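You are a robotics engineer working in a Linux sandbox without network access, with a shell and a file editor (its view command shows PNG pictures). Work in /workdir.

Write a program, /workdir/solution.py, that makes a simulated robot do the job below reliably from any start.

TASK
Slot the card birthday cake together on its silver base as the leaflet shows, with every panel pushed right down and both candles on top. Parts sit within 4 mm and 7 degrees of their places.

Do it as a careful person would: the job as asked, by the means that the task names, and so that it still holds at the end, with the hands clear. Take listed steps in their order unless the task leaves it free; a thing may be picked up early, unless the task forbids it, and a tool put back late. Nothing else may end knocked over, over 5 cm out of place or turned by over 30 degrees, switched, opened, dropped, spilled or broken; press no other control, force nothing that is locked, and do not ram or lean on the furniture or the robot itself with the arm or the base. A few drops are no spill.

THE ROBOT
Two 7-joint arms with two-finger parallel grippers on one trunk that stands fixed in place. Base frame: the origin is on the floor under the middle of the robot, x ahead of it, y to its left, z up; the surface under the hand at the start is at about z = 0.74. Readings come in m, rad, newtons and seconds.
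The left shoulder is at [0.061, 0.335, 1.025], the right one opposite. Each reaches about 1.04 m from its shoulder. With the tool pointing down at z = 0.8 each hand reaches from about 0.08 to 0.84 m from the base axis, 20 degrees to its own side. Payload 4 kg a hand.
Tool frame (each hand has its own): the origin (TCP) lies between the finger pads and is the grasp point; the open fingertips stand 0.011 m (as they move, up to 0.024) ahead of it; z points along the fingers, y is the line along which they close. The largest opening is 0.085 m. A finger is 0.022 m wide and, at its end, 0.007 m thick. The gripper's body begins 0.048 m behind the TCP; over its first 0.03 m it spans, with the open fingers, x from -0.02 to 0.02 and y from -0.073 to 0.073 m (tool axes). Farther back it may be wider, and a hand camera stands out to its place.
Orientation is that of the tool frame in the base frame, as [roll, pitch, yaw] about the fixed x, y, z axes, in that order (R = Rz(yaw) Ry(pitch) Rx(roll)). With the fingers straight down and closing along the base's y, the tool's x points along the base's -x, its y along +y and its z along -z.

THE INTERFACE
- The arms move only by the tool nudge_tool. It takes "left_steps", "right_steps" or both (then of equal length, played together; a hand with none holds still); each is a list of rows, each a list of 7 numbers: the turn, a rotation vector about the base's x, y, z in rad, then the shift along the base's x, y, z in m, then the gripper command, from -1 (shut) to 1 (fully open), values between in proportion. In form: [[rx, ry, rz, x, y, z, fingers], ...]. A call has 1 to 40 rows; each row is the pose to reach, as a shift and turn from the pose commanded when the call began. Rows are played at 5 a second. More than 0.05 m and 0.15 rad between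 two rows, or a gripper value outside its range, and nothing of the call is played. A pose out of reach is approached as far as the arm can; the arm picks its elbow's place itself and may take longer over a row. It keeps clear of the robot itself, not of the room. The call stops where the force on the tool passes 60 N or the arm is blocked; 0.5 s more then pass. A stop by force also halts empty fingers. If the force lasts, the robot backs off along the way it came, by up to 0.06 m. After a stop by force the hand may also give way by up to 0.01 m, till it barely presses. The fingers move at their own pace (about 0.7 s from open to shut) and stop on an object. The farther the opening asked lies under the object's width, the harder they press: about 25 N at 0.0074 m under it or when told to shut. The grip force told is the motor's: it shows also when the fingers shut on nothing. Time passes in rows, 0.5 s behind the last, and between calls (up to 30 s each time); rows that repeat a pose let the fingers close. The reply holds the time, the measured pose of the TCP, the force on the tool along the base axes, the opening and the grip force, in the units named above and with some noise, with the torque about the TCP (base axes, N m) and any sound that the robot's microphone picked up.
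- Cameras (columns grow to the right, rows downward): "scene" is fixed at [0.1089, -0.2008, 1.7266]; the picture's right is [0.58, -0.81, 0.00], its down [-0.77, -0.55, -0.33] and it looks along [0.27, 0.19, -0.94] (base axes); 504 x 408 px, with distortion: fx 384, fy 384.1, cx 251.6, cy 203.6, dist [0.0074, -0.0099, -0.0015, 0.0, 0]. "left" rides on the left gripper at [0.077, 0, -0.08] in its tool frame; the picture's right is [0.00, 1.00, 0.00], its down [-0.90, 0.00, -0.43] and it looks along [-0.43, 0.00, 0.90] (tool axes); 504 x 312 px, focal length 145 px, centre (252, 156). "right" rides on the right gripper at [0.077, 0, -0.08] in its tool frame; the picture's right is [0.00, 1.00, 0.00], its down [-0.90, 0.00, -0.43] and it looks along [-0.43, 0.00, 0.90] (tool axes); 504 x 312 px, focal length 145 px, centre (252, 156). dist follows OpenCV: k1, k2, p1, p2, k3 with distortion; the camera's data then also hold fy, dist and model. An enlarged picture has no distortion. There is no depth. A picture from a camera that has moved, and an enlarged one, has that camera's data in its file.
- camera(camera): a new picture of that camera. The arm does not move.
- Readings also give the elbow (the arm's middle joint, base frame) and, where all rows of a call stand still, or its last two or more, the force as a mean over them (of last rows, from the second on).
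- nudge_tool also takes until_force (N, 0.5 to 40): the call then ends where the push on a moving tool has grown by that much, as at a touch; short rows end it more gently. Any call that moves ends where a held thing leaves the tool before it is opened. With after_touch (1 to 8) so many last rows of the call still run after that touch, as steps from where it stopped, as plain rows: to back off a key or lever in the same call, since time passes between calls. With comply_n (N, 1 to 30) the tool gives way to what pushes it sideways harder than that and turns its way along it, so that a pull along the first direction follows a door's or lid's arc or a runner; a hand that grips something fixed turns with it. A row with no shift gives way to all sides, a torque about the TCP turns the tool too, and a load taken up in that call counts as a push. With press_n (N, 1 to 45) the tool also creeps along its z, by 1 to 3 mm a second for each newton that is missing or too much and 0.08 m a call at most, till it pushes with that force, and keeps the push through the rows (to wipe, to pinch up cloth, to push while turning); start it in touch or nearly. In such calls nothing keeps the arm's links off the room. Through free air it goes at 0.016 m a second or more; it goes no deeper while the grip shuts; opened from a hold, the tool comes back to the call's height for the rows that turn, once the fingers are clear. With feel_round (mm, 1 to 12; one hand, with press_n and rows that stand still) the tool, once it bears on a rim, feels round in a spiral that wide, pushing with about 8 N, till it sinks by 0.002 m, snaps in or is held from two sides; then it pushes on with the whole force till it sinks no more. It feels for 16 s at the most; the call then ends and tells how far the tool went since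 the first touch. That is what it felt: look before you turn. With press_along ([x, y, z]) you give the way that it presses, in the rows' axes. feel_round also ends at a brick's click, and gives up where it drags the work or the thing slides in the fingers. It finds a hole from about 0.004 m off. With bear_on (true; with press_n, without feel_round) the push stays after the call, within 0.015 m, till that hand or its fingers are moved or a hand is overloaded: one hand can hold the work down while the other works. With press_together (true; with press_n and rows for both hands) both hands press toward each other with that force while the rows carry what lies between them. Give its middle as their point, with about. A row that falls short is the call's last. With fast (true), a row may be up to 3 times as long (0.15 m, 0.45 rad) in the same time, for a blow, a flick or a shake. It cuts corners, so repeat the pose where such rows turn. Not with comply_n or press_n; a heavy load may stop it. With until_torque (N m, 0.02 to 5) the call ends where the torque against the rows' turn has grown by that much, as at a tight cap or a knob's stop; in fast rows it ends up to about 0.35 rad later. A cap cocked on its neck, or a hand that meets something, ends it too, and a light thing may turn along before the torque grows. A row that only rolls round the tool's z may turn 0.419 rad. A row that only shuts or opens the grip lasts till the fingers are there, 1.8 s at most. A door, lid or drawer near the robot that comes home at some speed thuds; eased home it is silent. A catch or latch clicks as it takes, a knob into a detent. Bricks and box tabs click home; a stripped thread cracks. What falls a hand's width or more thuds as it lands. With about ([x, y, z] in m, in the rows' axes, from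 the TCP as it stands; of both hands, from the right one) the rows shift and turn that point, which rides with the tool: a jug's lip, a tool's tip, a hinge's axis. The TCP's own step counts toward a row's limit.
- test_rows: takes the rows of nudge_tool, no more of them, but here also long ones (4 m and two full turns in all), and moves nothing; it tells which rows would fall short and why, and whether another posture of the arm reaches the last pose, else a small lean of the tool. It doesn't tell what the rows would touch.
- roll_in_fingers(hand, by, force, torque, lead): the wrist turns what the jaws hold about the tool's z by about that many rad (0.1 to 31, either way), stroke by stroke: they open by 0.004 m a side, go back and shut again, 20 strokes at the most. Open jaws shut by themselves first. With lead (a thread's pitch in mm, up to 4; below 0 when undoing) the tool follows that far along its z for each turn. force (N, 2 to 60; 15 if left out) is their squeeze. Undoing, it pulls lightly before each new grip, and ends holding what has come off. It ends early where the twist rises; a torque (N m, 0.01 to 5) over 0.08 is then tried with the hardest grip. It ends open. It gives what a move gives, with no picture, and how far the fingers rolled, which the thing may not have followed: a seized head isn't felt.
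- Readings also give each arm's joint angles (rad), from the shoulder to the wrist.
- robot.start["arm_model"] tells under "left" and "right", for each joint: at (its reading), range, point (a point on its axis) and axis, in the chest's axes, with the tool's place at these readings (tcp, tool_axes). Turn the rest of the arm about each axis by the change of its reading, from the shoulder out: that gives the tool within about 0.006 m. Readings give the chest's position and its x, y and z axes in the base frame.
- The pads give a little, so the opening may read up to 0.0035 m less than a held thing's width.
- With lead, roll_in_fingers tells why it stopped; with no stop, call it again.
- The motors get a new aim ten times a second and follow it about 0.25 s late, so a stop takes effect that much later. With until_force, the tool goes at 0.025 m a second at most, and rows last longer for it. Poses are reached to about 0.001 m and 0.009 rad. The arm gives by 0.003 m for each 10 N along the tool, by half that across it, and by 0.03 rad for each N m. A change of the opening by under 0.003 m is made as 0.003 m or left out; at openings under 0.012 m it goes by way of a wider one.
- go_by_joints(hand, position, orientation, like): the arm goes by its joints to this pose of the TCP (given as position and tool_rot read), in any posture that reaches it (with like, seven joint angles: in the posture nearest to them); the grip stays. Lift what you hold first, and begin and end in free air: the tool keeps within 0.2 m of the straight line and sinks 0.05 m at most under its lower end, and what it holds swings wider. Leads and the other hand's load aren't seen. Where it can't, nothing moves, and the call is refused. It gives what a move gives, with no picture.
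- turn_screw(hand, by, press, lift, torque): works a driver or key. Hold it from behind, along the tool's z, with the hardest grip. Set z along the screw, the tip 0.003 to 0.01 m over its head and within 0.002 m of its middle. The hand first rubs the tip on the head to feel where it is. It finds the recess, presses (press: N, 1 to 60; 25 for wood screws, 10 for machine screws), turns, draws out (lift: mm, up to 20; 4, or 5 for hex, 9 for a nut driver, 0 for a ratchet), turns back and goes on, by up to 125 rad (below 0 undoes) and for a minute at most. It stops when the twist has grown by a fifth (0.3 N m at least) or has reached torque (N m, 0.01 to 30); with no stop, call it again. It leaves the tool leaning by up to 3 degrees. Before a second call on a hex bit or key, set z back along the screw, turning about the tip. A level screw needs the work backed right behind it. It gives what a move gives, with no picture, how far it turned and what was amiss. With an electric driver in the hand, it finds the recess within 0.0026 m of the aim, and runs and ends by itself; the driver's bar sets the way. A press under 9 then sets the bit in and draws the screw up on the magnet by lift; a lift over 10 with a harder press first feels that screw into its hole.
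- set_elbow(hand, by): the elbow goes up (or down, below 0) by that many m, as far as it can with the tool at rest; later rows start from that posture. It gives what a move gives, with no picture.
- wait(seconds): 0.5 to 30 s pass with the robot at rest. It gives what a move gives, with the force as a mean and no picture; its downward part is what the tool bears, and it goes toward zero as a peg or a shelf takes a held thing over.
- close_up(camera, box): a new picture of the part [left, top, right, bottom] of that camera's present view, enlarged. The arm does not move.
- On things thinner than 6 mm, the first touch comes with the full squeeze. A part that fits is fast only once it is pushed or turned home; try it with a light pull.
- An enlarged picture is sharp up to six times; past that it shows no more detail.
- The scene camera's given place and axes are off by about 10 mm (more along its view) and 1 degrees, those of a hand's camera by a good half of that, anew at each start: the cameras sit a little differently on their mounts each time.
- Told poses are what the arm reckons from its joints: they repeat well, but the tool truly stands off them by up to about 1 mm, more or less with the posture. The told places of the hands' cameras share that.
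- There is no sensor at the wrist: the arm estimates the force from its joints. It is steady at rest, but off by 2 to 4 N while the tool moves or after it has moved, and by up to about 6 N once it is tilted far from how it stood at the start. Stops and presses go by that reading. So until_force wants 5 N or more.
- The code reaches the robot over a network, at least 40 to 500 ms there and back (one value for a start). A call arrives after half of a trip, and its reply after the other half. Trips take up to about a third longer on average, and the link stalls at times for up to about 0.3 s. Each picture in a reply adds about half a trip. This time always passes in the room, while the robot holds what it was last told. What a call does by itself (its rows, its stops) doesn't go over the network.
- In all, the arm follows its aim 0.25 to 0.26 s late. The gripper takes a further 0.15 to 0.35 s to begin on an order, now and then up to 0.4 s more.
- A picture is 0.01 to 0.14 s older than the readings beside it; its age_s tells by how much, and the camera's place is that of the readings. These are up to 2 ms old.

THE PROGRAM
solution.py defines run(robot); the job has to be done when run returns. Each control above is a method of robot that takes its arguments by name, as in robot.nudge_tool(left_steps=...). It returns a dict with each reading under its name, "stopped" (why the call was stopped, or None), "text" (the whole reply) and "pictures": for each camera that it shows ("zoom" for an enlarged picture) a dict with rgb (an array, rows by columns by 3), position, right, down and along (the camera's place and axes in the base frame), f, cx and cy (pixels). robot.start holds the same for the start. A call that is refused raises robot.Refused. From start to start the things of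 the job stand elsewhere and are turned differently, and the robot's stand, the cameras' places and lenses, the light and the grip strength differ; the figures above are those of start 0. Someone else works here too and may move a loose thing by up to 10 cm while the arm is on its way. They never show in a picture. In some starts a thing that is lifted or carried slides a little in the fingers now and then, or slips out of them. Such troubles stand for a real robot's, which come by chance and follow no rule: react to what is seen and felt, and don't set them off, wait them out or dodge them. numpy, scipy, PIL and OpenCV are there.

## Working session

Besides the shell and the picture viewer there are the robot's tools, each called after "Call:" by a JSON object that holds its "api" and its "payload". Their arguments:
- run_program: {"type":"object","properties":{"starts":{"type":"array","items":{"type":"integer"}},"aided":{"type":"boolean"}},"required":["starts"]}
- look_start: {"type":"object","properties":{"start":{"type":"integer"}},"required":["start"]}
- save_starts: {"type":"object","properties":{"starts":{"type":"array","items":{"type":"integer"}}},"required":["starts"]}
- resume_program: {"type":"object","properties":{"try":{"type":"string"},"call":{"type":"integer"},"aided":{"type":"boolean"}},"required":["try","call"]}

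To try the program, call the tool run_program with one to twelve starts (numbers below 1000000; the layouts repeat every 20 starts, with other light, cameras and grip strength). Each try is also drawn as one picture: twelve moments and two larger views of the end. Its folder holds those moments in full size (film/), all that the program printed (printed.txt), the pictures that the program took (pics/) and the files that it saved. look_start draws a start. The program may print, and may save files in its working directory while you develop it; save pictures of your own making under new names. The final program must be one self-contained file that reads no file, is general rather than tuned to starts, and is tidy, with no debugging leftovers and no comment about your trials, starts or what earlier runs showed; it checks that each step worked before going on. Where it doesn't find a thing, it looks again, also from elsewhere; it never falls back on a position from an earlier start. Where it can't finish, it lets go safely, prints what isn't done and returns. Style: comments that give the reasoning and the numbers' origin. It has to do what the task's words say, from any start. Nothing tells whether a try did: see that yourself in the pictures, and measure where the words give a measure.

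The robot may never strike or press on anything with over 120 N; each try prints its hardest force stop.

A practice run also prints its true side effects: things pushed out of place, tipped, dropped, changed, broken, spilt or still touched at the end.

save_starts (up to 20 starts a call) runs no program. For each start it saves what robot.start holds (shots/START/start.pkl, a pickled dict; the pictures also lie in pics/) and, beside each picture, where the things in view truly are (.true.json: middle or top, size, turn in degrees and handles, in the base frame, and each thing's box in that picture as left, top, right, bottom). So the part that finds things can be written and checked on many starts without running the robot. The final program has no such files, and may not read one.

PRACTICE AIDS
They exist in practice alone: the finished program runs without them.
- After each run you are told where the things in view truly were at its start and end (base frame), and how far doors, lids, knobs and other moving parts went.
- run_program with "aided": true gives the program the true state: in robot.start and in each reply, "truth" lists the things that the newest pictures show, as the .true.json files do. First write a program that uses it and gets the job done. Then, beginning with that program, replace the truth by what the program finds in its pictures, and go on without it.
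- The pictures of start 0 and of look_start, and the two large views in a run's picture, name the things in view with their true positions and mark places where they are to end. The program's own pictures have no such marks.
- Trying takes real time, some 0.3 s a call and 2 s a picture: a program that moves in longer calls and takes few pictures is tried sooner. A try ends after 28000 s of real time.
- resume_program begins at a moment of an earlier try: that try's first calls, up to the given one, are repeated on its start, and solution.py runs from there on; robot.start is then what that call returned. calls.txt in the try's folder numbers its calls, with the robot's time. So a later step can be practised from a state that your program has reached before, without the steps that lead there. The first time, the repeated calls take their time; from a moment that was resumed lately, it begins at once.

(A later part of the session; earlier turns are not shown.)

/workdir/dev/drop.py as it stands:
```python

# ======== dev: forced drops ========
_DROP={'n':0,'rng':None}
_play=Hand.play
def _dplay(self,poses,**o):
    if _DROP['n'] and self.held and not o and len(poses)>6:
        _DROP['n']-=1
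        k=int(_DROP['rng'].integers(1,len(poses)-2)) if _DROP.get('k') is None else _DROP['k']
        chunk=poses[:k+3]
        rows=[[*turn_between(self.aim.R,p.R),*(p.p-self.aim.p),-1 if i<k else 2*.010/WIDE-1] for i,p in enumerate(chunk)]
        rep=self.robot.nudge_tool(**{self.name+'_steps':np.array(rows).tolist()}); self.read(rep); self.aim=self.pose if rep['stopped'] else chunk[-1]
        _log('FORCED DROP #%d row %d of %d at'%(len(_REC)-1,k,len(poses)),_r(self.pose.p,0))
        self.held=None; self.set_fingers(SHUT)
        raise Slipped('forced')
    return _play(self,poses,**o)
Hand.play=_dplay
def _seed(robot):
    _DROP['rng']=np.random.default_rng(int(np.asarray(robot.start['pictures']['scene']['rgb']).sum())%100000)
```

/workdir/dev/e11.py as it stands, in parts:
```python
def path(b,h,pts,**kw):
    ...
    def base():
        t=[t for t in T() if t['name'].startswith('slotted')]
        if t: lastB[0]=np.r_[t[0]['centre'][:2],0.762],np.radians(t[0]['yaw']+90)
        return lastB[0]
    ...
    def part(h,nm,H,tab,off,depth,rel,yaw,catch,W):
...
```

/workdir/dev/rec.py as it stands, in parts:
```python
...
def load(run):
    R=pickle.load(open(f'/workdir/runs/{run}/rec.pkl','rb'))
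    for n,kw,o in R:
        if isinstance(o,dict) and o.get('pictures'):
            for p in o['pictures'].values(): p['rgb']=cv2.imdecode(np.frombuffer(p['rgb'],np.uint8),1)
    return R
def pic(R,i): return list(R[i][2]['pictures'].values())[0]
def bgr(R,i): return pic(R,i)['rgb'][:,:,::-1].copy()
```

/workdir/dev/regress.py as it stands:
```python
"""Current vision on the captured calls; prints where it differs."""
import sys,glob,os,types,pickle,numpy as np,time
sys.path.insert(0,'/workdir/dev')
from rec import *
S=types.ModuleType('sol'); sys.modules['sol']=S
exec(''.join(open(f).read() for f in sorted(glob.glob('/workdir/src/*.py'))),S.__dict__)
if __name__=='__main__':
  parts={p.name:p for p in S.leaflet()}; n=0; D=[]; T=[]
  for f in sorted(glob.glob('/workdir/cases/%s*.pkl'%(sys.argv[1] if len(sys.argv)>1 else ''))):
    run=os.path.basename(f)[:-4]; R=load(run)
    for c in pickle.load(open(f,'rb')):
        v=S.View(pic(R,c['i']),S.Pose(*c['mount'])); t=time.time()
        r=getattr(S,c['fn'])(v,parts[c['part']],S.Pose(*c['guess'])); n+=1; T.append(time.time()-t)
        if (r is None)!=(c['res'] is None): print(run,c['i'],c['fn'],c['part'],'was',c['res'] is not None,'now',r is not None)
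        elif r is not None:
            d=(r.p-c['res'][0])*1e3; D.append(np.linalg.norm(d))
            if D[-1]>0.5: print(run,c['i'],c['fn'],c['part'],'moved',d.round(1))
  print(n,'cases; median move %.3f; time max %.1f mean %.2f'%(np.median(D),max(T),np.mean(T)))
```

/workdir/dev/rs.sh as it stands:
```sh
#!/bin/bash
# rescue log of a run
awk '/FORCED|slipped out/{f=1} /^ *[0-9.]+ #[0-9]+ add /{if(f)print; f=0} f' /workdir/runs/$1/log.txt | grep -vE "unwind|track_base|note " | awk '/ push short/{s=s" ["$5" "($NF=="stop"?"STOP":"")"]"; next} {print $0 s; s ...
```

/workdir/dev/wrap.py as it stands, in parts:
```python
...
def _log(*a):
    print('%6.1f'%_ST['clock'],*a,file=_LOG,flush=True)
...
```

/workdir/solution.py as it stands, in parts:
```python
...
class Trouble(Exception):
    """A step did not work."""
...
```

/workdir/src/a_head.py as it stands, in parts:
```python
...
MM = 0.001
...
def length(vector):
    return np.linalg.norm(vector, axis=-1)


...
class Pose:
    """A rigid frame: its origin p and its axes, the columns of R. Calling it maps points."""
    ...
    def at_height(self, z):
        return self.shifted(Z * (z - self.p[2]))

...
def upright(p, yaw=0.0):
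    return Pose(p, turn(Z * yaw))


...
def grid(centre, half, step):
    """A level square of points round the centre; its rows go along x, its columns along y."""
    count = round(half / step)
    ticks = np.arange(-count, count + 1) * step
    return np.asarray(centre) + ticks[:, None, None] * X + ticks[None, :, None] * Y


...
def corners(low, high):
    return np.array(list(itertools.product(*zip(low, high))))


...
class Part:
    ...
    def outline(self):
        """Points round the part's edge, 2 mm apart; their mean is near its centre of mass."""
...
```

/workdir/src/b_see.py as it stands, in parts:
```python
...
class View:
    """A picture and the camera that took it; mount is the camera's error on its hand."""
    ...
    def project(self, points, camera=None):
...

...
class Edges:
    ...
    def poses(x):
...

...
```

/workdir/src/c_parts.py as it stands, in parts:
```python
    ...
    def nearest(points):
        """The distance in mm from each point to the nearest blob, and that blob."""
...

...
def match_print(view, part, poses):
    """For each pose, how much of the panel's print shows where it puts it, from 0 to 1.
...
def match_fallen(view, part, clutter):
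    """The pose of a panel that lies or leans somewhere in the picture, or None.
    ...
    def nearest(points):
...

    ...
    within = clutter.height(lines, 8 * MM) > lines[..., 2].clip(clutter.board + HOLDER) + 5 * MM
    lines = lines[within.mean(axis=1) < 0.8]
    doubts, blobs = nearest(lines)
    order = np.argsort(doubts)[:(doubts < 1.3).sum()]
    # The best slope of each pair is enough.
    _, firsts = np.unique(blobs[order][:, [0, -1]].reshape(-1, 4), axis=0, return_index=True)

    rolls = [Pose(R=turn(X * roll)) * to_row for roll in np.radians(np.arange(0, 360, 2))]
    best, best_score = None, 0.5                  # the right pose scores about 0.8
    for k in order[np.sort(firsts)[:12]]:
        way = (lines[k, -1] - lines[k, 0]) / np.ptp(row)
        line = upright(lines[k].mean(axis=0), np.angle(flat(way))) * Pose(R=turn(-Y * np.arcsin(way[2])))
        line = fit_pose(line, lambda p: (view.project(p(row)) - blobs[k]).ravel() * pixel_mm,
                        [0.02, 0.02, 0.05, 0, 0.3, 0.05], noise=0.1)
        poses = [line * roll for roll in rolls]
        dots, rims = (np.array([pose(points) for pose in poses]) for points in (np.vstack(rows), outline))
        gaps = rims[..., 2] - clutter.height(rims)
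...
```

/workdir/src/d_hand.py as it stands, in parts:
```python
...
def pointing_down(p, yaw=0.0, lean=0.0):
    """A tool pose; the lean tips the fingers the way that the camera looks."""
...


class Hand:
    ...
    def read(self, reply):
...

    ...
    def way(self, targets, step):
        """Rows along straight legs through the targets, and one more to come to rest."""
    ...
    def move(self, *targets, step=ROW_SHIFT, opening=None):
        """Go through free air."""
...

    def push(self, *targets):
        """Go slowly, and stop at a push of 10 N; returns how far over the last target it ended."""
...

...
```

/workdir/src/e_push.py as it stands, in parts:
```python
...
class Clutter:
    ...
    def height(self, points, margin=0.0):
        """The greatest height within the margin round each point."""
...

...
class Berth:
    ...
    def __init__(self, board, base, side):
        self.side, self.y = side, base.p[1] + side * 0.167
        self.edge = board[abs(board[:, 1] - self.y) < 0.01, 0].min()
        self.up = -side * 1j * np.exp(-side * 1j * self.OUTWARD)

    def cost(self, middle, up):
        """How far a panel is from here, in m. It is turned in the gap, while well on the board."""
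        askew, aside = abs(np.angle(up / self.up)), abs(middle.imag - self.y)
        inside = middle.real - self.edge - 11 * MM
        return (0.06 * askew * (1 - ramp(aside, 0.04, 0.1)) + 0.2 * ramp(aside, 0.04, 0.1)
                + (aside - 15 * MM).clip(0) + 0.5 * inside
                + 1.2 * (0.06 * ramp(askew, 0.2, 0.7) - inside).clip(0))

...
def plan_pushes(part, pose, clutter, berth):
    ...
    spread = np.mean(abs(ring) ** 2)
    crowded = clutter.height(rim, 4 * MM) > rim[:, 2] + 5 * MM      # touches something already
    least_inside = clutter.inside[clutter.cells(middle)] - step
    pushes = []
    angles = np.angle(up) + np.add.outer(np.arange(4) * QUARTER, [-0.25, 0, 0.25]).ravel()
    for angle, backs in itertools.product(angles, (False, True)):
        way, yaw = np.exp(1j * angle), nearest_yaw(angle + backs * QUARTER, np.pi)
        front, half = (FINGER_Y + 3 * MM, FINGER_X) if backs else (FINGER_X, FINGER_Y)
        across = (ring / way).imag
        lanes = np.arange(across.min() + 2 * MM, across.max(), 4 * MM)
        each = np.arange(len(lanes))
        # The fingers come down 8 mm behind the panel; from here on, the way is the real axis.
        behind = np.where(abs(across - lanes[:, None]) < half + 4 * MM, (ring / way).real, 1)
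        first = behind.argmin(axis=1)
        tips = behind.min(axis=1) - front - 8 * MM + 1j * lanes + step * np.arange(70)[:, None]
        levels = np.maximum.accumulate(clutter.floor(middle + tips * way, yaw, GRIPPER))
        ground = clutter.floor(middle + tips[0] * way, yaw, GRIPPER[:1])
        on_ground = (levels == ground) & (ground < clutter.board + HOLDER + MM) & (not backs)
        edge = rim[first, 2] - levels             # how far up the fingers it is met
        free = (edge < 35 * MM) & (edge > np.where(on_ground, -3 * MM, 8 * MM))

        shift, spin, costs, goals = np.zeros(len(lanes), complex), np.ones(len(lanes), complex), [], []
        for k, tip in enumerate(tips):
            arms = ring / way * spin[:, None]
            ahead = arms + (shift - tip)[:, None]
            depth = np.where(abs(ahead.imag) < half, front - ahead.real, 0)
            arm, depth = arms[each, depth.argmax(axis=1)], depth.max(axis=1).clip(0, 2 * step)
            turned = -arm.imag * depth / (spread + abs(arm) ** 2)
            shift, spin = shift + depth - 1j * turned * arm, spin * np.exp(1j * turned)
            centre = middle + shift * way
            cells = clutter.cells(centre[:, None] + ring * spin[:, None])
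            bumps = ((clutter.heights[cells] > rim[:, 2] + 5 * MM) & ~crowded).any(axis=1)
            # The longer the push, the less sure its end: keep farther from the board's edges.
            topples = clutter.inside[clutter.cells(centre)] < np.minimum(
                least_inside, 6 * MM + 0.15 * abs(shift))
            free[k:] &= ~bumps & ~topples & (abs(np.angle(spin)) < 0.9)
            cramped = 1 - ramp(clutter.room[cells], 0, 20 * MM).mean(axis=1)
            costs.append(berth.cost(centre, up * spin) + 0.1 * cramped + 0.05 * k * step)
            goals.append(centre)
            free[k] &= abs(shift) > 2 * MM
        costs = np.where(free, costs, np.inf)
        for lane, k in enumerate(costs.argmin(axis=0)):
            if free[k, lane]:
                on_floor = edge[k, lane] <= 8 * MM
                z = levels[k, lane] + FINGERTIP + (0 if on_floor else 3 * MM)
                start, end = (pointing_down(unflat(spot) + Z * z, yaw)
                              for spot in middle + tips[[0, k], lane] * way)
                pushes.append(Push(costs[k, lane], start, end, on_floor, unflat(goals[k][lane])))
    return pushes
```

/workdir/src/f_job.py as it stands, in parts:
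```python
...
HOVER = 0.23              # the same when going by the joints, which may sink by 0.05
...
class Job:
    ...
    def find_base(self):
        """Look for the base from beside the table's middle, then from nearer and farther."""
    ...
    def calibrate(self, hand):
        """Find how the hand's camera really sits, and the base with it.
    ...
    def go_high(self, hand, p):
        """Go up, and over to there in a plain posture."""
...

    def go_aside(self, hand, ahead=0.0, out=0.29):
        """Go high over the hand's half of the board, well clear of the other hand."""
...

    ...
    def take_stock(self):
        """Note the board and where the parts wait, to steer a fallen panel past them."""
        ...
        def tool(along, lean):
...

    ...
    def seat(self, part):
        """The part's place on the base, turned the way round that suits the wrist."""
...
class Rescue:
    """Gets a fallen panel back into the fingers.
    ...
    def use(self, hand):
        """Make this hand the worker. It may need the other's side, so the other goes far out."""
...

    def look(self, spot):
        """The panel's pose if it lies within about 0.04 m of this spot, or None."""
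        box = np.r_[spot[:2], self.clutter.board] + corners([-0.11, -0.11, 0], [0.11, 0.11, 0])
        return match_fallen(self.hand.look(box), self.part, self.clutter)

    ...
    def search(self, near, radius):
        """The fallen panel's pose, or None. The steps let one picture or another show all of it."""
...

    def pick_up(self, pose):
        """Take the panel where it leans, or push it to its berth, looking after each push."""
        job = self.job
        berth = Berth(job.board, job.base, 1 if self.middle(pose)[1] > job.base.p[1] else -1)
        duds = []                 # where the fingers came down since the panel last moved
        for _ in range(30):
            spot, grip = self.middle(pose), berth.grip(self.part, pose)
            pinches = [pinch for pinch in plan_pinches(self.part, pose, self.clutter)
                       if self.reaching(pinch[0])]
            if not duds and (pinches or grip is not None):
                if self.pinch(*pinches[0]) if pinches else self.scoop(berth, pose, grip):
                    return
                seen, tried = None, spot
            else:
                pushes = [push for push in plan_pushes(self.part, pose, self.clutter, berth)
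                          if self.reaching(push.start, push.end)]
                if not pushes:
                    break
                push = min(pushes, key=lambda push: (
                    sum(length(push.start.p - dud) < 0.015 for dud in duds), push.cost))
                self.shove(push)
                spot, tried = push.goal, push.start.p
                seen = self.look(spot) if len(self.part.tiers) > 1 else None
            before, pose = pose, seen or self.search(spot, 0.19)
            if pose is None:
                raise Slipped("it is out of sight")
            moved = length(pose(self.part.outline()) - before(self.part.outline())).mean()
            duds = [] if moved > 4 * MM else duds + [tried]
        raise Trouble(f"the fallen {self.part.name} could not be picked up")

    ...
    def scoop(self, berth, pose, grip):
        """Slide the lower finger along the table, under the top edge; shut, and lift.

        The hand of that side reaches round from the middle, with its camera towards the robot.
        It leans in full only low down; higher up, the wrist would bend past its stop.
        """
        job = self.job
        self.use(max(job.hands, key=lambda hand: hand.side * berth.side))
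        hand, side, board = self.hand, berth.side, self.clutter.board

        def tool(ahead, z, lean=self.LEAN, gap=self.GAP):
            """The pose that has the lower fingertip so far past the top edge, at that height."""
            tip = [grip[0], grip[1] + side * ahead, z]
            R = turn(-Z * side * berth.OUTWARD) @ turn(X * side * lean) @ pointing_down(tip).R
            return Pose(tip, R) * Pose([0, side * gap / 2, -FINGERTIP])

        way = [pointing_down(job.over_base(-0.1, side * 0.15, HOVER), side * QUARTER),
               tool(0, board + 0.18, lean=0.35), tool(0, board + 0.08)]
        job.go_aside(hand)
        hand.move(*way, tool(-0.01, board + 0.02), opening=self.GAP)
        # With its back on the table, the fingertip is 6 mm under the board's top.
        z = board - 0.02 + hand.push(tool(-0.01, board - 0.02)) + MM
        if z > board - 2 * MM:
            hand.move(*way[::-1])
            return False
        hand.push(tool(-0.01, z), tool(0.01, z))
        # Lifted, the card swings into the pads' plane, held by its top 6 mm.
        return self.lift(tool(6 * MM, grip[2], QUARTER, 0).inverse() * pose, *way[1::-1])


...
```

View /workdir/view/a.png

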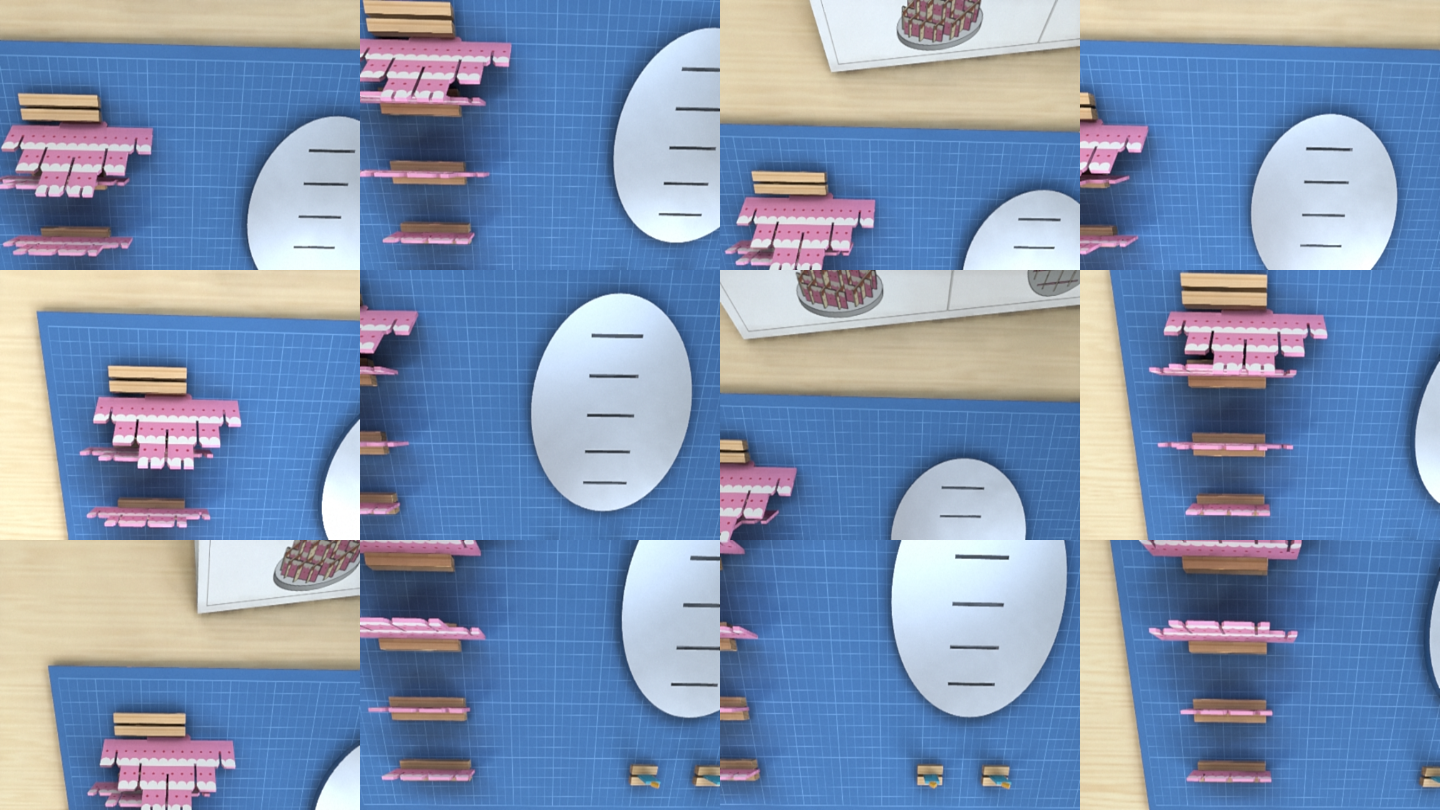

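```bash
cd /workdir && cat dev/t19.py; cat dev/rec.py; cat dev/replay.py | head -40; grep -n "fit_mount" runs/042_start12/log.txt
```

```text
import sys; sys.path.insert(0,'/workdir/dev')
from t12 import *
import re
def case(run,i,name):
    R=load(run); log=open(f'/workdir/runs/{run}/log.txt').read()
    B=[t for t in R[i][2]['truth']+R[0][2]['truth'] if 'slotted' in t['name']][0]['centre']; B0=[t for t in R[0][2]['truth'] if 'slotted' in t['name']][0]['centre']
    cl=true_clutter(R,dict(base=[B0[0],B0[1],.762],part=name))
    return S.View(pic(R,i)),parts[name],cl
if __name__=='__main__':
  for run,i in (('040_start11',65),('040_start11',67),('040_start12',62),('040_start12',64)):
    view,part,clutter=case(run,i,'tall pink panel')
    src=''.join(open('/workdir/src/c_parts.py').read().split('def match_fallen')[1:])
    src=src.replace("    rolls = [","    print(len(pixels),len(lines),np.sort(doubts)[:5].round(2),pixel_mm)\n    rolls = [").replace("        if scores.max()","        j=scores.argmax(); print('  ',doubts[k].round(2),match_print(view,part,poses)[j].round(2),nearest(dots)[0][j].round(2),sunk[j].round(2),line.p.round(3))\n        if scores.max()")
    exec('def match_fallen'+src,S.__dict__)
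    print(run,i,S.match_fallen(view,part,clutter))
import pickle,cv2,numpy as np
def load(run):
    R=pickle.load(open(f'/workdir/runs/{run}/rec.pkl','rb'))
    for n,kw,o in R:
        if isinstance(o,dict) and o.get('pictures'):
            for p in o['pictures'].values(): p['rgb']=cv2.imdecode(np.frombuffer(p['rgb'],np.uint8),1)
    return R
def pic(R,i): return list(R[i][2]['pictures'].values())[0]
def bgr(R,i): return pic(R,i)['rgb'][:,:,::-1].copy()
"""Re-run the current sources against a recorded try (replies are taken in order)."""
import sys,glob,os; sys.path.insert(0,'/workdir/dev')
from rec import *
SRC=''.join(open(f).read() for f in sorted(glob.glob('/workdir/src/*.py')))
def logged_mounts(run):
    G={'__name__':'sol'}; import types; m=types.ModuleType('sol'); sys.modules['sol']=m; exec(SRC,m.__dict__); S=m
    R=load(run); M={}; B={}
    zs=[i for i,(n,kw,o) in enumerate(R) if n=='close_up']
    T=[t for t in R[0][2]['truth'] if 'slotted' in t['name']][0]['centre'] if 'truth' in R[0][2] else None
    for h in('left','right'):
        ids=[i for i in zs if R[i][1]['camera']==h][:4]
        near=S.Pose([*R[ids[0]-1][2][h+'_position'][:2],.762])
        es=[S.empty_base_edges(S.View(pic(R,i)),near)[1] for i in ids]
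        M[h],B[h],_=S.fit_mount(es,near)
    return S,R,M,B
4:  31.3 #15 fit_mount mount [-0.3, 5.0, -19.4] base [514.8, 115.0, 762.6] yaw -0.0008 good 1.00 n [210, 210, 210, 210] err [-0.2, -0.0, 0.6] tyaw -90.0 ttilt 0 
6:  51.0 #26 fit_mount mount [-3.0, -4.5, -2.4] base [513.9, 115.3, 763.4] yaw 0.0012 good 1.00 n [210, 210, 210, 210] err [-1.1, 0.3, 1.4] tyaw -90.0 ttilt 0 
```

```bash
cd /workdir && nproc && cat > dev/fallset.py <<'E'
# match_fallen on all the rescue pictures of some runs, with the job's real state
import sys,os; os.environ['OMP_NUM_THREADS']=os.environ['OPENBLAS_NUM_THREADS']='1'
sys.path.insert(0,'/workdir/dev')
from regress import *
import re,cv2
class Replay:
    class Refused(Exception): pass
    def __init__(s,R): s.R=R; s.start=R[0][2]; s.k=0
    def __getattr__(s,n):
        def f(**kw):
            s.k+=1; assert s.R[s.k][0]==n,(s.k,n,s.R[s.k][0]); return s.R[s.k][2]
        return f
def job_of(run):
    R=load(run); j=S.Job(Replay(R)); j.find_base(); j.calibrate(j.worker); j.go_aside(j.worker); j.calibrate(j.watcher); j.take_stock()
    return R,j
def cases(run):
    done=0; out=[]
    for l in open(f'/workdir/runs/{run}/log.txt'):
        if re.search(r'#\d+ add ',l): done+=1
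        m=re.search(r'#(\d+) match_fallen',l)
        if m: out.append((int(m.group(1)),done))
    return out
def setup(R,j,i,done):
    j.todo=j.parts[done:]; part=j.todo[0]; hand=[h for h in j.hands if h.name==R[i][1]['camera']][0]
    T=R[i][2]['truth']
    for t in T:
        if 'slotted' in t['name']: j.base=S.upright([*t['centre'][:2],j.base.p[2]],np.radians((t['yaw']+180)%180-90))
    homes=[j.seat(p)(S.Z*(p.height-p.tab)/2) for p in j.parts[:done] if p.name==part.name]
    mine=[t for t in T if t['name'].startswith(part.name[:9]) and all(S.length(t['centre']-h)>.006 for h in homes)]
    return S.View(pic(R,i),hand.mount),part,S.Rescue(j,part).clutter,mine
def work(run):
    R,j=job_of(run); out=[]
    for i,done in cases(run)[::STEP]:
        v,p,cl,mine=setup(R,j,i,done); t0=time.time(); S.match_fallen.score=0
        r=S.match_fallen(v,p,cl); t0=time.time()-t0
        size=np.array(v.rgb.shape[1::-1]); vis=[]
        for t in mine:
            a=np.radians(t['yaw']); e=np.array(t['centre'])+np.outer([-1,1],[np.cos(a),np.sin(a),0])*p.width/2; u=v.project(e)
            if (u>8).all() and (u<size-8).all() and t['tilt']>8: vis.append(t)
        if r:
            c=r(S.Z*(p.height-p.tab)/2); t=min(mine,key=lambda t:S.length(c-t['centre'])) if mine else None
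            err=S.length(c-t['centre'])*1e3 if t else 999
            kind='ok' if err<8 else 'FALSE'
            out.append((run,i,p.name,kind,'err %.0f tilt %.0f/%s score %.2f'%(err,np.degrees(np.arccos(r.R[2,2])),t and t['tilt'],S.match_fallen.score),t0,S.match_fallen.score))
        else: out.append((run,i,p.name,'MISS' if vis else 'none',str([(t['centre'],t['tilt']) for t in vis]),t0,0))
    return out
STEP=int(os.environ.get('STEP',1))
if __name__=='__main__':
    import multiprocessing as mp,collections
    runs=[os.path.basename(d) for a in sys.argv[1:] for d in sorted(glob.glob('/workdir/runs/%s*'%a))]
    with mp.Pool(os.cpu_count()) as P: O=sum(P.map(work,runs,1),[])
    pickle.dump(O,open('/tmp/fallset.pkl','wb'))
    for run in runs:
        o=[x for x in O if x[0]==run]; print(run,dict(collections.Counter(x[3] for x in o)),'max %.1fs'%max([x[5] for x in o]+[0]))
        for kind in ('MISS','FALSE'):
            if any(x[3]==kind for x in o): print('   ',kind,[(x[1],x[2][:8])+((round(x[6],2),) if kind=='FALSE' else ()) for x in o if x[3]==kind][:14])
    for kind in ('ok','FALSE'): print(kind,'scores',np.percentile([x[6] for x in O if x[3]==kind] or [0],[0,5,25,50,75,95,100]).round(2))
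E
time python dev/fallset.py 042
```

```text
2
042_start1 {'ok': 39, 'FALSE': 21, 'none': 32, 'MISS': 1} max 0.4s
    MISS [(321, 'low pink')]
    FALSE [(259, 'low pink', np.float64(0.69)), (261, 'low pink', np.float64(0.58)), (279, 'low pink', np.float64(0.62)), (287, 'low pink', np.float64(0.56)), (289, 'low pink', np.float64(0.61)), (300, 'low pink', np.float64(0.62)), (303, 'low pink', np.float64(0.51)), (327, 'low pink', np.float64(0.77)), (335, 'low pink', np.float64(0.57)), (347, 'low pink', np.float64(0.65)), (349, 'low pink', np.float64(0.51)), (358, 'low pink', np.float64(0.69)), (361, 'low pink', np.float64(0.55)), (371, 'low pink', np.float64(0.58))]
042_start11 {'none': 16} max 0.2s
042_start12 {'none': 59, 'MISS': 14} max 0.3s
    MISS [(51, 'tall pin'), (55, 'tall pin'), (61, 'tall pin'), (63, 'tall pin'), (75, 'tall pin'), (79, 'tall pin'), (83, 'tall pin'), (176, 'tall pin'), (192, 'tall pin'), (204, 'tall pin'), (216, 'tall pin'), (228, 'tall pin'), (252, 'tall pin'), (264, 'tall pin')]
042_start4 {'ok': 44, 'none': 3, 'MISS': 1} max 0.7s
    MISS [(353, 'tall pin')]
042_start5 {'none': 114, 'ok': 3, 'FALSE': 2} max 0.3s
    FALSE [(198, 'low pink', np.float64(0.64)), (206, 'low pink', np.float64(0.81))]
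042_start7 {'ok': 32} max 0.4s
ok scores [0.56 0.68 0.81 0.83 0.88 0.9  0.91]
FALSE scores [0.51 0.52 0.58 0.64 0.79 0.84 0.85]
real	0m53.311s
user	1m33.913s
sys	0m2.322s
```

```bash
cd /workdir && cat > dev/t21.py <<'E'
import sys; sys.path.insert(0,'/workdir/dev')
from fallset import *
run=sys.argv[1]; R,j=job_of(run); C=dict(cases(run))
src=open('/workdir/src/c_parts.py').read().split('def match_fallen')[1]
src=src.replace("    rolls = [","    print(len(pixels),len(lines),np.sort(doubts)[:5].round(2),pixel_mm); match_fallen.px=pixels\n    rolls = [").replace("        if scores.max()","        j=scores.argmax(); print('  doubt',doubts[k].round(2),'print',match_print(view,part,poses)[j].round(2),'dots',nearest(dots)[0][j].round(2),'sunk',sunk[j].round(2),'afloat',afloat[j].round(2),line.p.round(3),'tilt',np.degrees(np.arccos(poses[j].R[2,2])).round()) if scores.max()>.2 or k==order[0] else 0\n        if scores.max()")
exec('def match_fallen'+src,S.__dict__); ims=[]
for i in map(int,sys.argv[2:]):
    v,p,cl,mine=setup(R,j,i,C[i]); print(i,[(t['centre'],t['tilt']) for t in mine]); r=S.match_fallen(v,p,cl); im=cv2.resize(bgr(R,i),None,fx=1.3,fy=1.3)
    for u in S.match_fallen.px: cv2.circle(im,tuple(np.round(u*1.3).astype(int)),3,(0,255,255),1)
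    if r:
        for u in v.project(r(p.outline())): cv2.circle(im,tuple(np.round(u*1.3).astype(int)),1,(0,255,0),-1)
    ims.append(cv2.copyMakeBorder(im,0,700,0,700,0)[:560,:660])
cv2.imwrite('/workdir/view/a.png',np.hstack(ims))
E
python dev/t21.py 042_start12 55 63
```

```text
55 [([0.565, 0.384, 0.791], 33)]
79 6614 [0.12 0.68 0.83 1.09 1.1 ] 0.8883176354136838
  doubt 0.12 print 0.75 dots 0.35 sunk 0.1 afloat 0.0 [0.579 0.384 0.772] tilt 34.0
63 [([0.565, 0.384, 0.791], 33)]
78 4871 [0.2  0.77 0.79 1.12 1.13] 0.8855411592655058
  doubt 0.2 print 0.67 dots 0.27 sunk 0.1 afloat 0.0 [0.579 0.384 0.772] tilt 34.0
```

View /workdir/view/a.png

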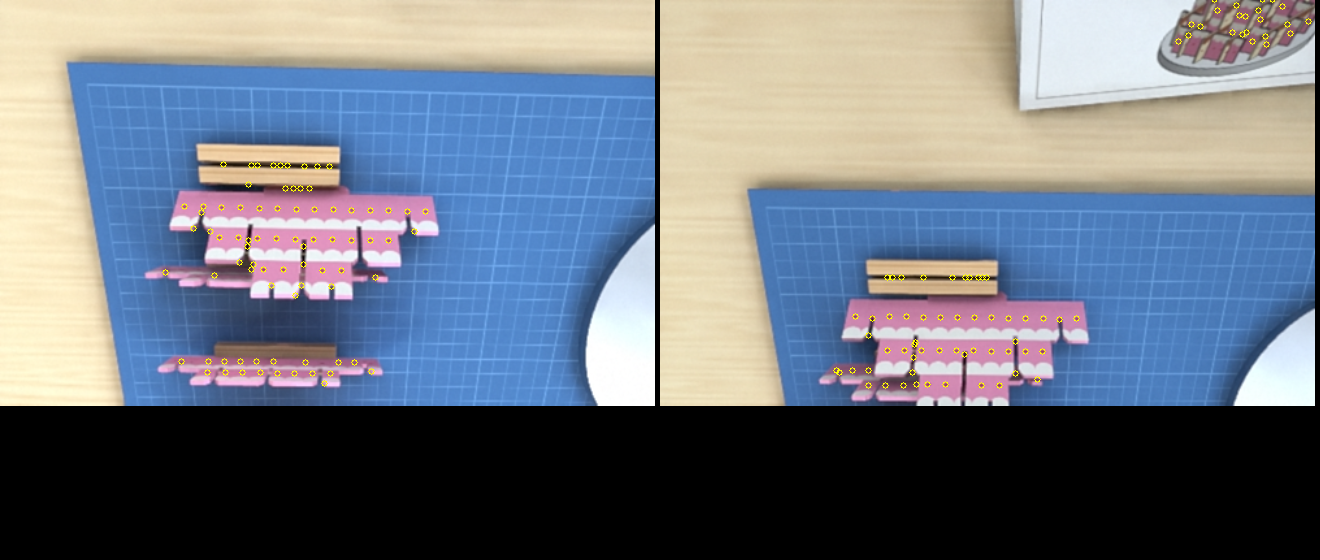

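```bash
cd /workdir && python - <<'E'
import sys; sys.path.insert(0,'/workdir/dev')
from regress import *
import cv2
R=load('042_start4')
for k in (141,143): print([t for t in R[k][2]['truth'] if 'tall pink' in t['name']], R[k-1][2]['left_position'],R[k-1][2]['left_width'])
cv2.imwrite('view/a.png',np.hstack([cv2.resize(bgr(R,k),(504,380)) for k in (141,143)]))
E
dev/rs.sh 042_start4 | grep -v "match_fallen None" | cut -c1-130 | sed -n '46,200p' | awk '/shove/{printf "%s %s %s %s %s %s %s %s %s %s %s %s %s %s %s %s| ",$2,$4,$5,$6,$7,$8,$9,$10,$12,$14,$15,$17,$18,$19,$20,$21} /match_fallen/{print $5,$6,$7,$9,$11,$13}' | head -40
```

```text
[{'name': 'tall pink card panel', 'centre': [0.41, 0.079, 0.919], 'size': [0.148, 0.002, 0.097], 'yaw': -180.0, 'tilt': 15, 'foot_top_z': [0.869, 0.969]}] [0.4299, 0.091, 0.9867] 0.0023
[{'name': 'tall pink card panel', 'centre': [0.41, 0.079, 0.919], 'size': [0.148, 0.002, 0.097], 'yaw': -180.0, 'tilt': 14, 'foot_top_z': [0.869, 0.969]}] [0.4299, 0.0909, 0.9868] 0.0023
[370, 238, 753] 108 90 0.83
#222 left [466, 217, 751] -> [453, 237] True [362, 243] 217 [3.3 ] [0.1 ]| [365, 243, 753] 117 90 0.80
#229 left [446, 225, 751] -> [440, 237] True [362, 245] 212 [3.1 STOP] [0.5 ]| [362, 246, 752] 120 90 0.83
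#237 right [294, 231, 751] -> [303, 198] True [362, 232] 208 [3.4 ] [1.2 ]| [366, 233, 753] 123 90 0.85
#245 left [452, 225, 751] -> [430, 259] True [352, 243] 192 [3.1 ] [1.6 ]| [354, 248, 752] 131 90 0.78
#253 right [279, 205, 751] -> [312, 182] True [365, 243] 190 [3.4 ] [-0.1 ]| [358, 252, 753] 134 90 0.76
#260 right [296, 221, 751] -> [310, 197] True [360, 243] 188 [3.2 ] [1.3 ]| [365, 243, 754] 138 90 0.77
#268 left [438, 241, 751] -> [422, 250] True [357, 244] 189 [3.3 ] [1.3 ]| [361, 244, 753] 139 90 0.81
#275 left [429, 227, 751] -> [412, 242] True [356, 247] 190 [3.4 ] [0.1 ]| [357, 246, 752] 141 90 0.82
#282 left [299, 208, 751] -> [309, 195] True [358, 243] 185 [3.5 STOP] [0.1 ]| [359, 243, 753] 143 90 0.82
#289 left [428, 243, 751] -> [418, 255] True [355, 245] 183 [3.4 ] [1.3 ]| [357, 245, 752] 144 90 0.81
#296 left [299, 198, 751] -> [312, 189] True [359, 243] 183 [3.3 STOP] [0.5 ]| [359, 243, 753] 148 90 0.79
#303 left [425, 229, 751] -> [413, 242] True [353, 247] 178 [3.3 ] [0.4 ]| [353, 245, 752] 150 90 0.79
#310 left [420, 253, 751] -> [407, 257] True [349, 245] 176 [3.4 ] [1.2 ]| [350, 246, 752] 151 90 0.80
#317 left [299, 192, 751] -> [316, 182] True [354, 243] 175 [3.5 STOP] [0.1 ]| [355, 243, 753] 157 90 0.81
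#324 left [417, 252, 751] -> [408, 259] True [353, 243] 173 [3.4 STOP] [1.3 ]| [353, 244, 753] 157 90 0.79
#331 left [305, 173, 751] -> [320, 170] True [357, 244] 173 [3.4 STOP] [-0.6 ]| [354, 245, 753] 157 90 0.83
#338 left [309, 186, 751] -> [324, 180] True [357, 244] 173 [3.4 STOP] [-0.1 ]| [357, 243, 753] 161 90 0.82
#345 left [426, 249, 751] -> [404, 263] True [348, 247] 172 [3.5 ] [1.2 ]| [353, 245, 752] 163 90 0.81
#352 left [419, 248, 751] -> [403, 248] True [345, 245] 171 [3.4 ] [0.0 ]| [345, 245, 753] 166 90 0.82
#361 left [411, 247, 751] -> [399, 247] True [342, 245] 167 [3.4 STOP] [0.1 ]| [342, 245, 752] 168 90 0.80
#368 left [307, 178, 751] -> [359, 181] True [360, 248] 157 [3.4 STOP] [1.3 ]| [352, 244, 753] 173 90 0.80
#375 left [414, 236, 751] -> [390, 239] True [336, 246] 157 [3.5 ] [1.0 ]| [336, 246, 753] 172 90 0.84
#382 left [307, 177, 751] -> [339, 173] True [346, 243] 151 [3.2 STOP] [1.4 ]| [347, 244, 752] -180 90 0.82
```

View /workdir/view/a.png

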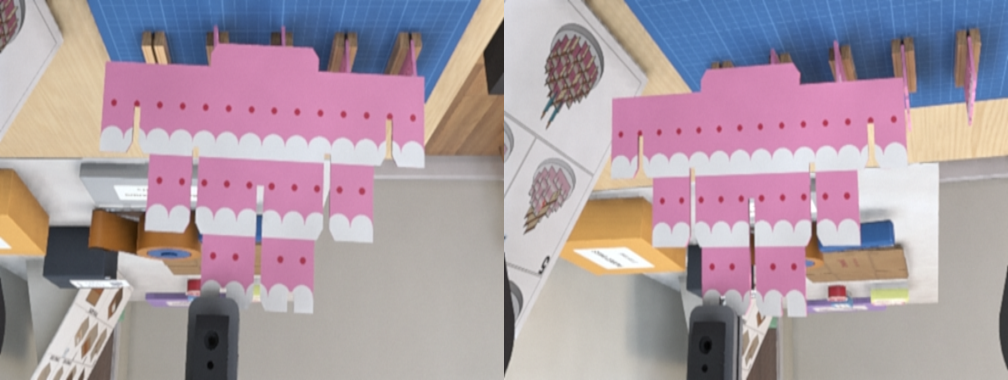

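```bash
cd /workdir && python - <<'E'
p='src/e_push.py'; s=open(p).read()
s=s.replace("side * 0.167","side * 0.157").replace("+ (aside - 15 * MM).clip(0) + 0.5 * inside","+ (aside - 5 * MM).clip(0) + 0.5 * inside")
old=s[s.index("        across = (ring / way).imag\n"):s.index("        levels = np.maximum")]
new='''        # From here on, the way is the real axis. The fingers come down 8 mm behind the panel.
        edges = ring / way
        lanes = np.arange(edges.imag.min() + 2 * MM, edges.imag.max(), 4 * MM)
        each = np.arange(len(lanes))
        behind, *flanks = (np.where(abs(edges.imag - lanes[:, None] - aside) < band, edges.real, 1)
                           for aside, band in ((0, half + 4 * MM), (-8 * MM, 2 * MM), (8 * MM, 2 * MM)))
        first = behind.argmin(axis=1)
        # They slide off a corner unless the edge runs on to both sides.
        glancing = np.min(flanks, axis=2).max(axis=0) > edges.real[first] + 8 * MM
        tips = edges.real[first] - front - 8 * MM + 1j * lanes + step * np.arange(70)[:, None]
'''
s=s.replace(old,new)
s=s.replace("arms = ring / way * spin[:, None]","arms = edges * spin[:, None]")
s=s.replace("costs = np.where(free, costs, np.inf)","costs = np.where(free, costs, np.inf) + 0.1 * glancing")
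open(p,'w').write(s)

p='src/c_parts.py'; s=open(p).read()
s=s.replace("best, best_score = None, 0.5                  # the right pose scores about 0.8","best, best_score = None, 0.35                 # the right pose scores 0.45 to 0.9")
open(p,'w').write(s)

p='src/f_job.py'; s=open(p).read()
old=s[s.index("    def look(self, spot):"):s.index("    def pick_up(self, pose):")]
new='''    def look(self, spot, aside=0.0):
        """Look at the spot from above; the panel's pose if it lies within about 0.04 m, or None."""
        job = self.job
        self.use(max(job.hands, key=lambda hand: hand.side * spot[1]))
        over = pointing_down(spot + aside, self.hand.neutral) * Pose(-self.hand.camera.p)
        try:
            job.go_high(self.hand, over.at_height(job.base.p[2] + HOVER).p)
        except job.robot.Refused:                 # too near the trunk
            return None
        box = np.r_[spot[:2], self.clutter.board] + corners([-0.11, -0.11, 0], [0.11, 0.11, 0])
        return match_fallen(self.hand.look(box), self.part, self.clutter)

    def confirm(self, pose, seen_from):
        """The pose as a second look across the panel finds it, or None if that disagrees.

        A single row of dots also matches stretches of other panels, but not alike from two sides.
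        """
        middle, across = self.middle(pose), np.cross(Z, pose.R[:, 0])
        for aside in (0.09, -0.09, 0):
            if abs((seen_from - middle) @ across - aside) > 0.05:
                again = self.look(middle, aside * across)
                if again and length(self.middle(again) - middle) < 8 * MM \\
                        and again.R[:, 2] @ pose.R[:, 2] > np.cos(0.4):
                    return again
        return None

    def in_place(self, pose):
        """Whether this is the panel or its twin, standing in a holder or on the cake."""
        job = self.job
        twins = [other for other in job.stands if other.name == self.part.name]
        return any(length(pose.p - place.p) < 8 * MM and pose.R[2, 2] > np.cos(0.15)
                   for twin in twins for place in (job.stands[twin], job.seat(twin)))

    def search(self, near, radius):
        """The fallen panel's pose, or None. The steps let one picture or another show all of it."""
        spots = near + grid([0, 0, 0], radius, 0.06).reshape(-1, 3) * [1, 1.5, 1]
        spots = spots[(length(spots - near) < radius) & (self.clutter.height(spots, 0.02) >= self.clutter.board)]
        for spot in sorted(spots, key=lambda spot: length(spot - near)):
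            pose = self.look(spot)
            if pose and len(self.part.tiers) == 1:
                pose = self.confirm(pose, spot)
            if pose and not self.in_place(pose):
                return pose
        return None

'''
s=s.replace(old,new)
s=s.replace("for _ in range(30):\n            spot, grip","for _ in range(40):\n            spot, grip")
s=s.replace("                seen, tried = None, spot\n","                tried = spot\n")
s=s.replace("                seen = self.look(spot) if len(self.part.tiers) > 1 else None\n","")
s=s.replace("before, pose = pose, seen or self.search(spot, 0.19)","before, pose = pose, self.search(spot, 0.19)")
old=s[s.index("        # With its back on the table, the fingertip"):s.index("        # Lifted, the card swings into")]
new='''        # Its back meets the table when the fingertip is 5 mm under the board's top.
        z = board - 3.5 * MM
        if hand.push(tool(-0.01, z)) > 2 * MM:
            hand.move(*way[::-1])
            return False
        hand.move(tool(-0.01, z), tool(0.01, z), step=3 * MM)
'''
s=s.replace(old,new)
open(p,'w').write(s)
E
grep -n "moved = " src/f_job.py; time python dev/fallset.py 042 | sed 's/np.float64//g' | cut -c1-260; python dev/t17.py | grep -v pinches
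```

```text
563:            moved = length(pose(self.part.outline()) - before(self.part.outline())).mean()
042_start1 {'ok': 39, 'FALSE': 31, 'none': 23} max 0.4s
    FALSE [(259, 'low pink', (0.69)), (261, 'low pink', (0.58)), (274, 'low pink', (0.49)), (279, 'low pink', (0.62)), (287, 'low pink', (0.56)), (289, 'low pink', (0.61)), (300, 'low pink', (0.62)), (303, 'low pink', (0.51)), (312, 'low pink', (0.37)), (316, 
042_start11 {'none': 16} max 0.3s
042_start12 {'ok': 9, 'none': 58, 'MISS': 6} max 0.4s
    MISS [(61, 'tall pin'), (79, 'tall pin'), (192, 'tall pin'), (204, 'tall pin'), (228, 'tall pin'), (264, 'tall pin')]
042_start4 {'ok': 45, 'none': 3} max 0.8s
042_start5 {'none': 110, 'FALSE': 6, 'ok': 3} max 0.3s
    FALSE [(172, 'low pink', (0.36)), (198, 'low pink', (0.64)), (201, 'low pink', (0.4)), (206, 'low pink', (0.81)), (209, 'low pink', (0.39)), (393, 'low crea', (0.38))]
042_start7 {'ok': 32} max 0.5s
ok scores [0.36 0.46 0.8  0.83 0.88 0.9  0.91]
FALSE scores [0.36 0.38 0.44 0.57 0.66 0.83 0.85]
032_start0 medium cream panel ok 5 1.3s
032_start1 low pink panel ok 4 0.9s
032_start1 medium cream panel ok 3 1.3s
032_start2 tall cream panel ok 5 1.6s
032_start3 medium pink panel ok 4 1.4s
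032_start3 tall cream panel ok 9 1.5s
032_start4 tall pink panel ok 3 1.4s
032_start4 low cream panel ok 3 0.7s
032_start5 low pink panel ok 3 0.8s
032_start5 medium cream panel ok 18 1.1s
032_start6 medium pink panel ok 3 1.1s
032_start6 low cream panel ok 2 0.7s
032_start7 low cream panel ok 3 0.8s
real	1m3.339s
user	1m51.320s
sys	0m2.327s
```

```bash
cd /workdir && python - <<'E'
p='src/f_job.py'; s=open(p).read()
s=s.replace("""            moved = length(pose(self.part.outline()) - before(self.part.outline())).mean()
""","""            ends = np.outer([0, self.part.height], Z)
            moved = length(pose(ends) - before(ends)).max()
""")
open(p,'w').write(s)
E
cat > dev/x7.py <<'E'
# forced drops on the pink panels only
_take=Job.take
def _dtake(job,part,pose):
    _take(job,part,pose)
    k=job.parts.index(part)
    if k in _DROP['which']: _DROP['which'].remove(k); _DROP['n']=1
Job.take=_dtake
_add=Job.add
def _dadd(job,part):
    if not _DROP['which'] and not _DROP['n']: raise Trouble('all drops recovered')
    _add(job,part)
Job.add=_dadd
_run2=run
def run(robot):
    _seed(robot); rng=_DROP['rng']
    _DROP['which']=sorted(rng.choice(5,3,replace=False).tolist())
    _log('drops',_DROP['which'])
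    _run2(robot)
E
cat > dev/rs.sh <<'E'
#!/bin/bash
# short rescue log of a run
python - "$@" <<'P'
import sys,re
for run in sys.argv[1:]:
    print('==',run); on=False; none=0; push=''; line=''
    for l in open('/workdir/runs/%s/log.txt'%run):
        l=re.sub(r'\.0\b','',l.strip()); w=l.split()
        if 'FORCED' in l or 'slipped out' in l: on=True
        if not on or re.search('unwind|track_base|note |survey|TROUBLE #\d+ forced',l): continue
        if ' push short' in l: push+=' [%s%s]'%(w[4],'!' if w[-1]=='stop' else ''); continue
        if 'match_fallen None' in l or 'match_standing None' in l: none+=1; continue
        l=re.sub(r'^\S+ ','',l); l=re.sub(r' \([\d.]+s\)| panel| None| tyaw \S+| cost \d+| score','',l).replace(', ',',').replace('match_','').replace('floor ','')
        m=re.search(r' err \[(.*?)\]',l)
        if m: l=l.replace(m.group(0),' e%.0f'%sum(float(v)**2 for v in m.group(1).split(','))**.5)
        if none: l='(%d none) '%none+l
        if ' shove ' in l: print(l+push,end=' | ')
        elif re.search(' (lower|press_down|take|regrip) ',l) and 'False' not in l: pass
        else: print(l+push)
        none=0; push=''
        if re.search(r'#\d+ add ',l): on=False
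P
E
cat src/*.py dev/wrap.py dev/drop.py dev/x7.py > solution.py
```

```text
(no output)
```

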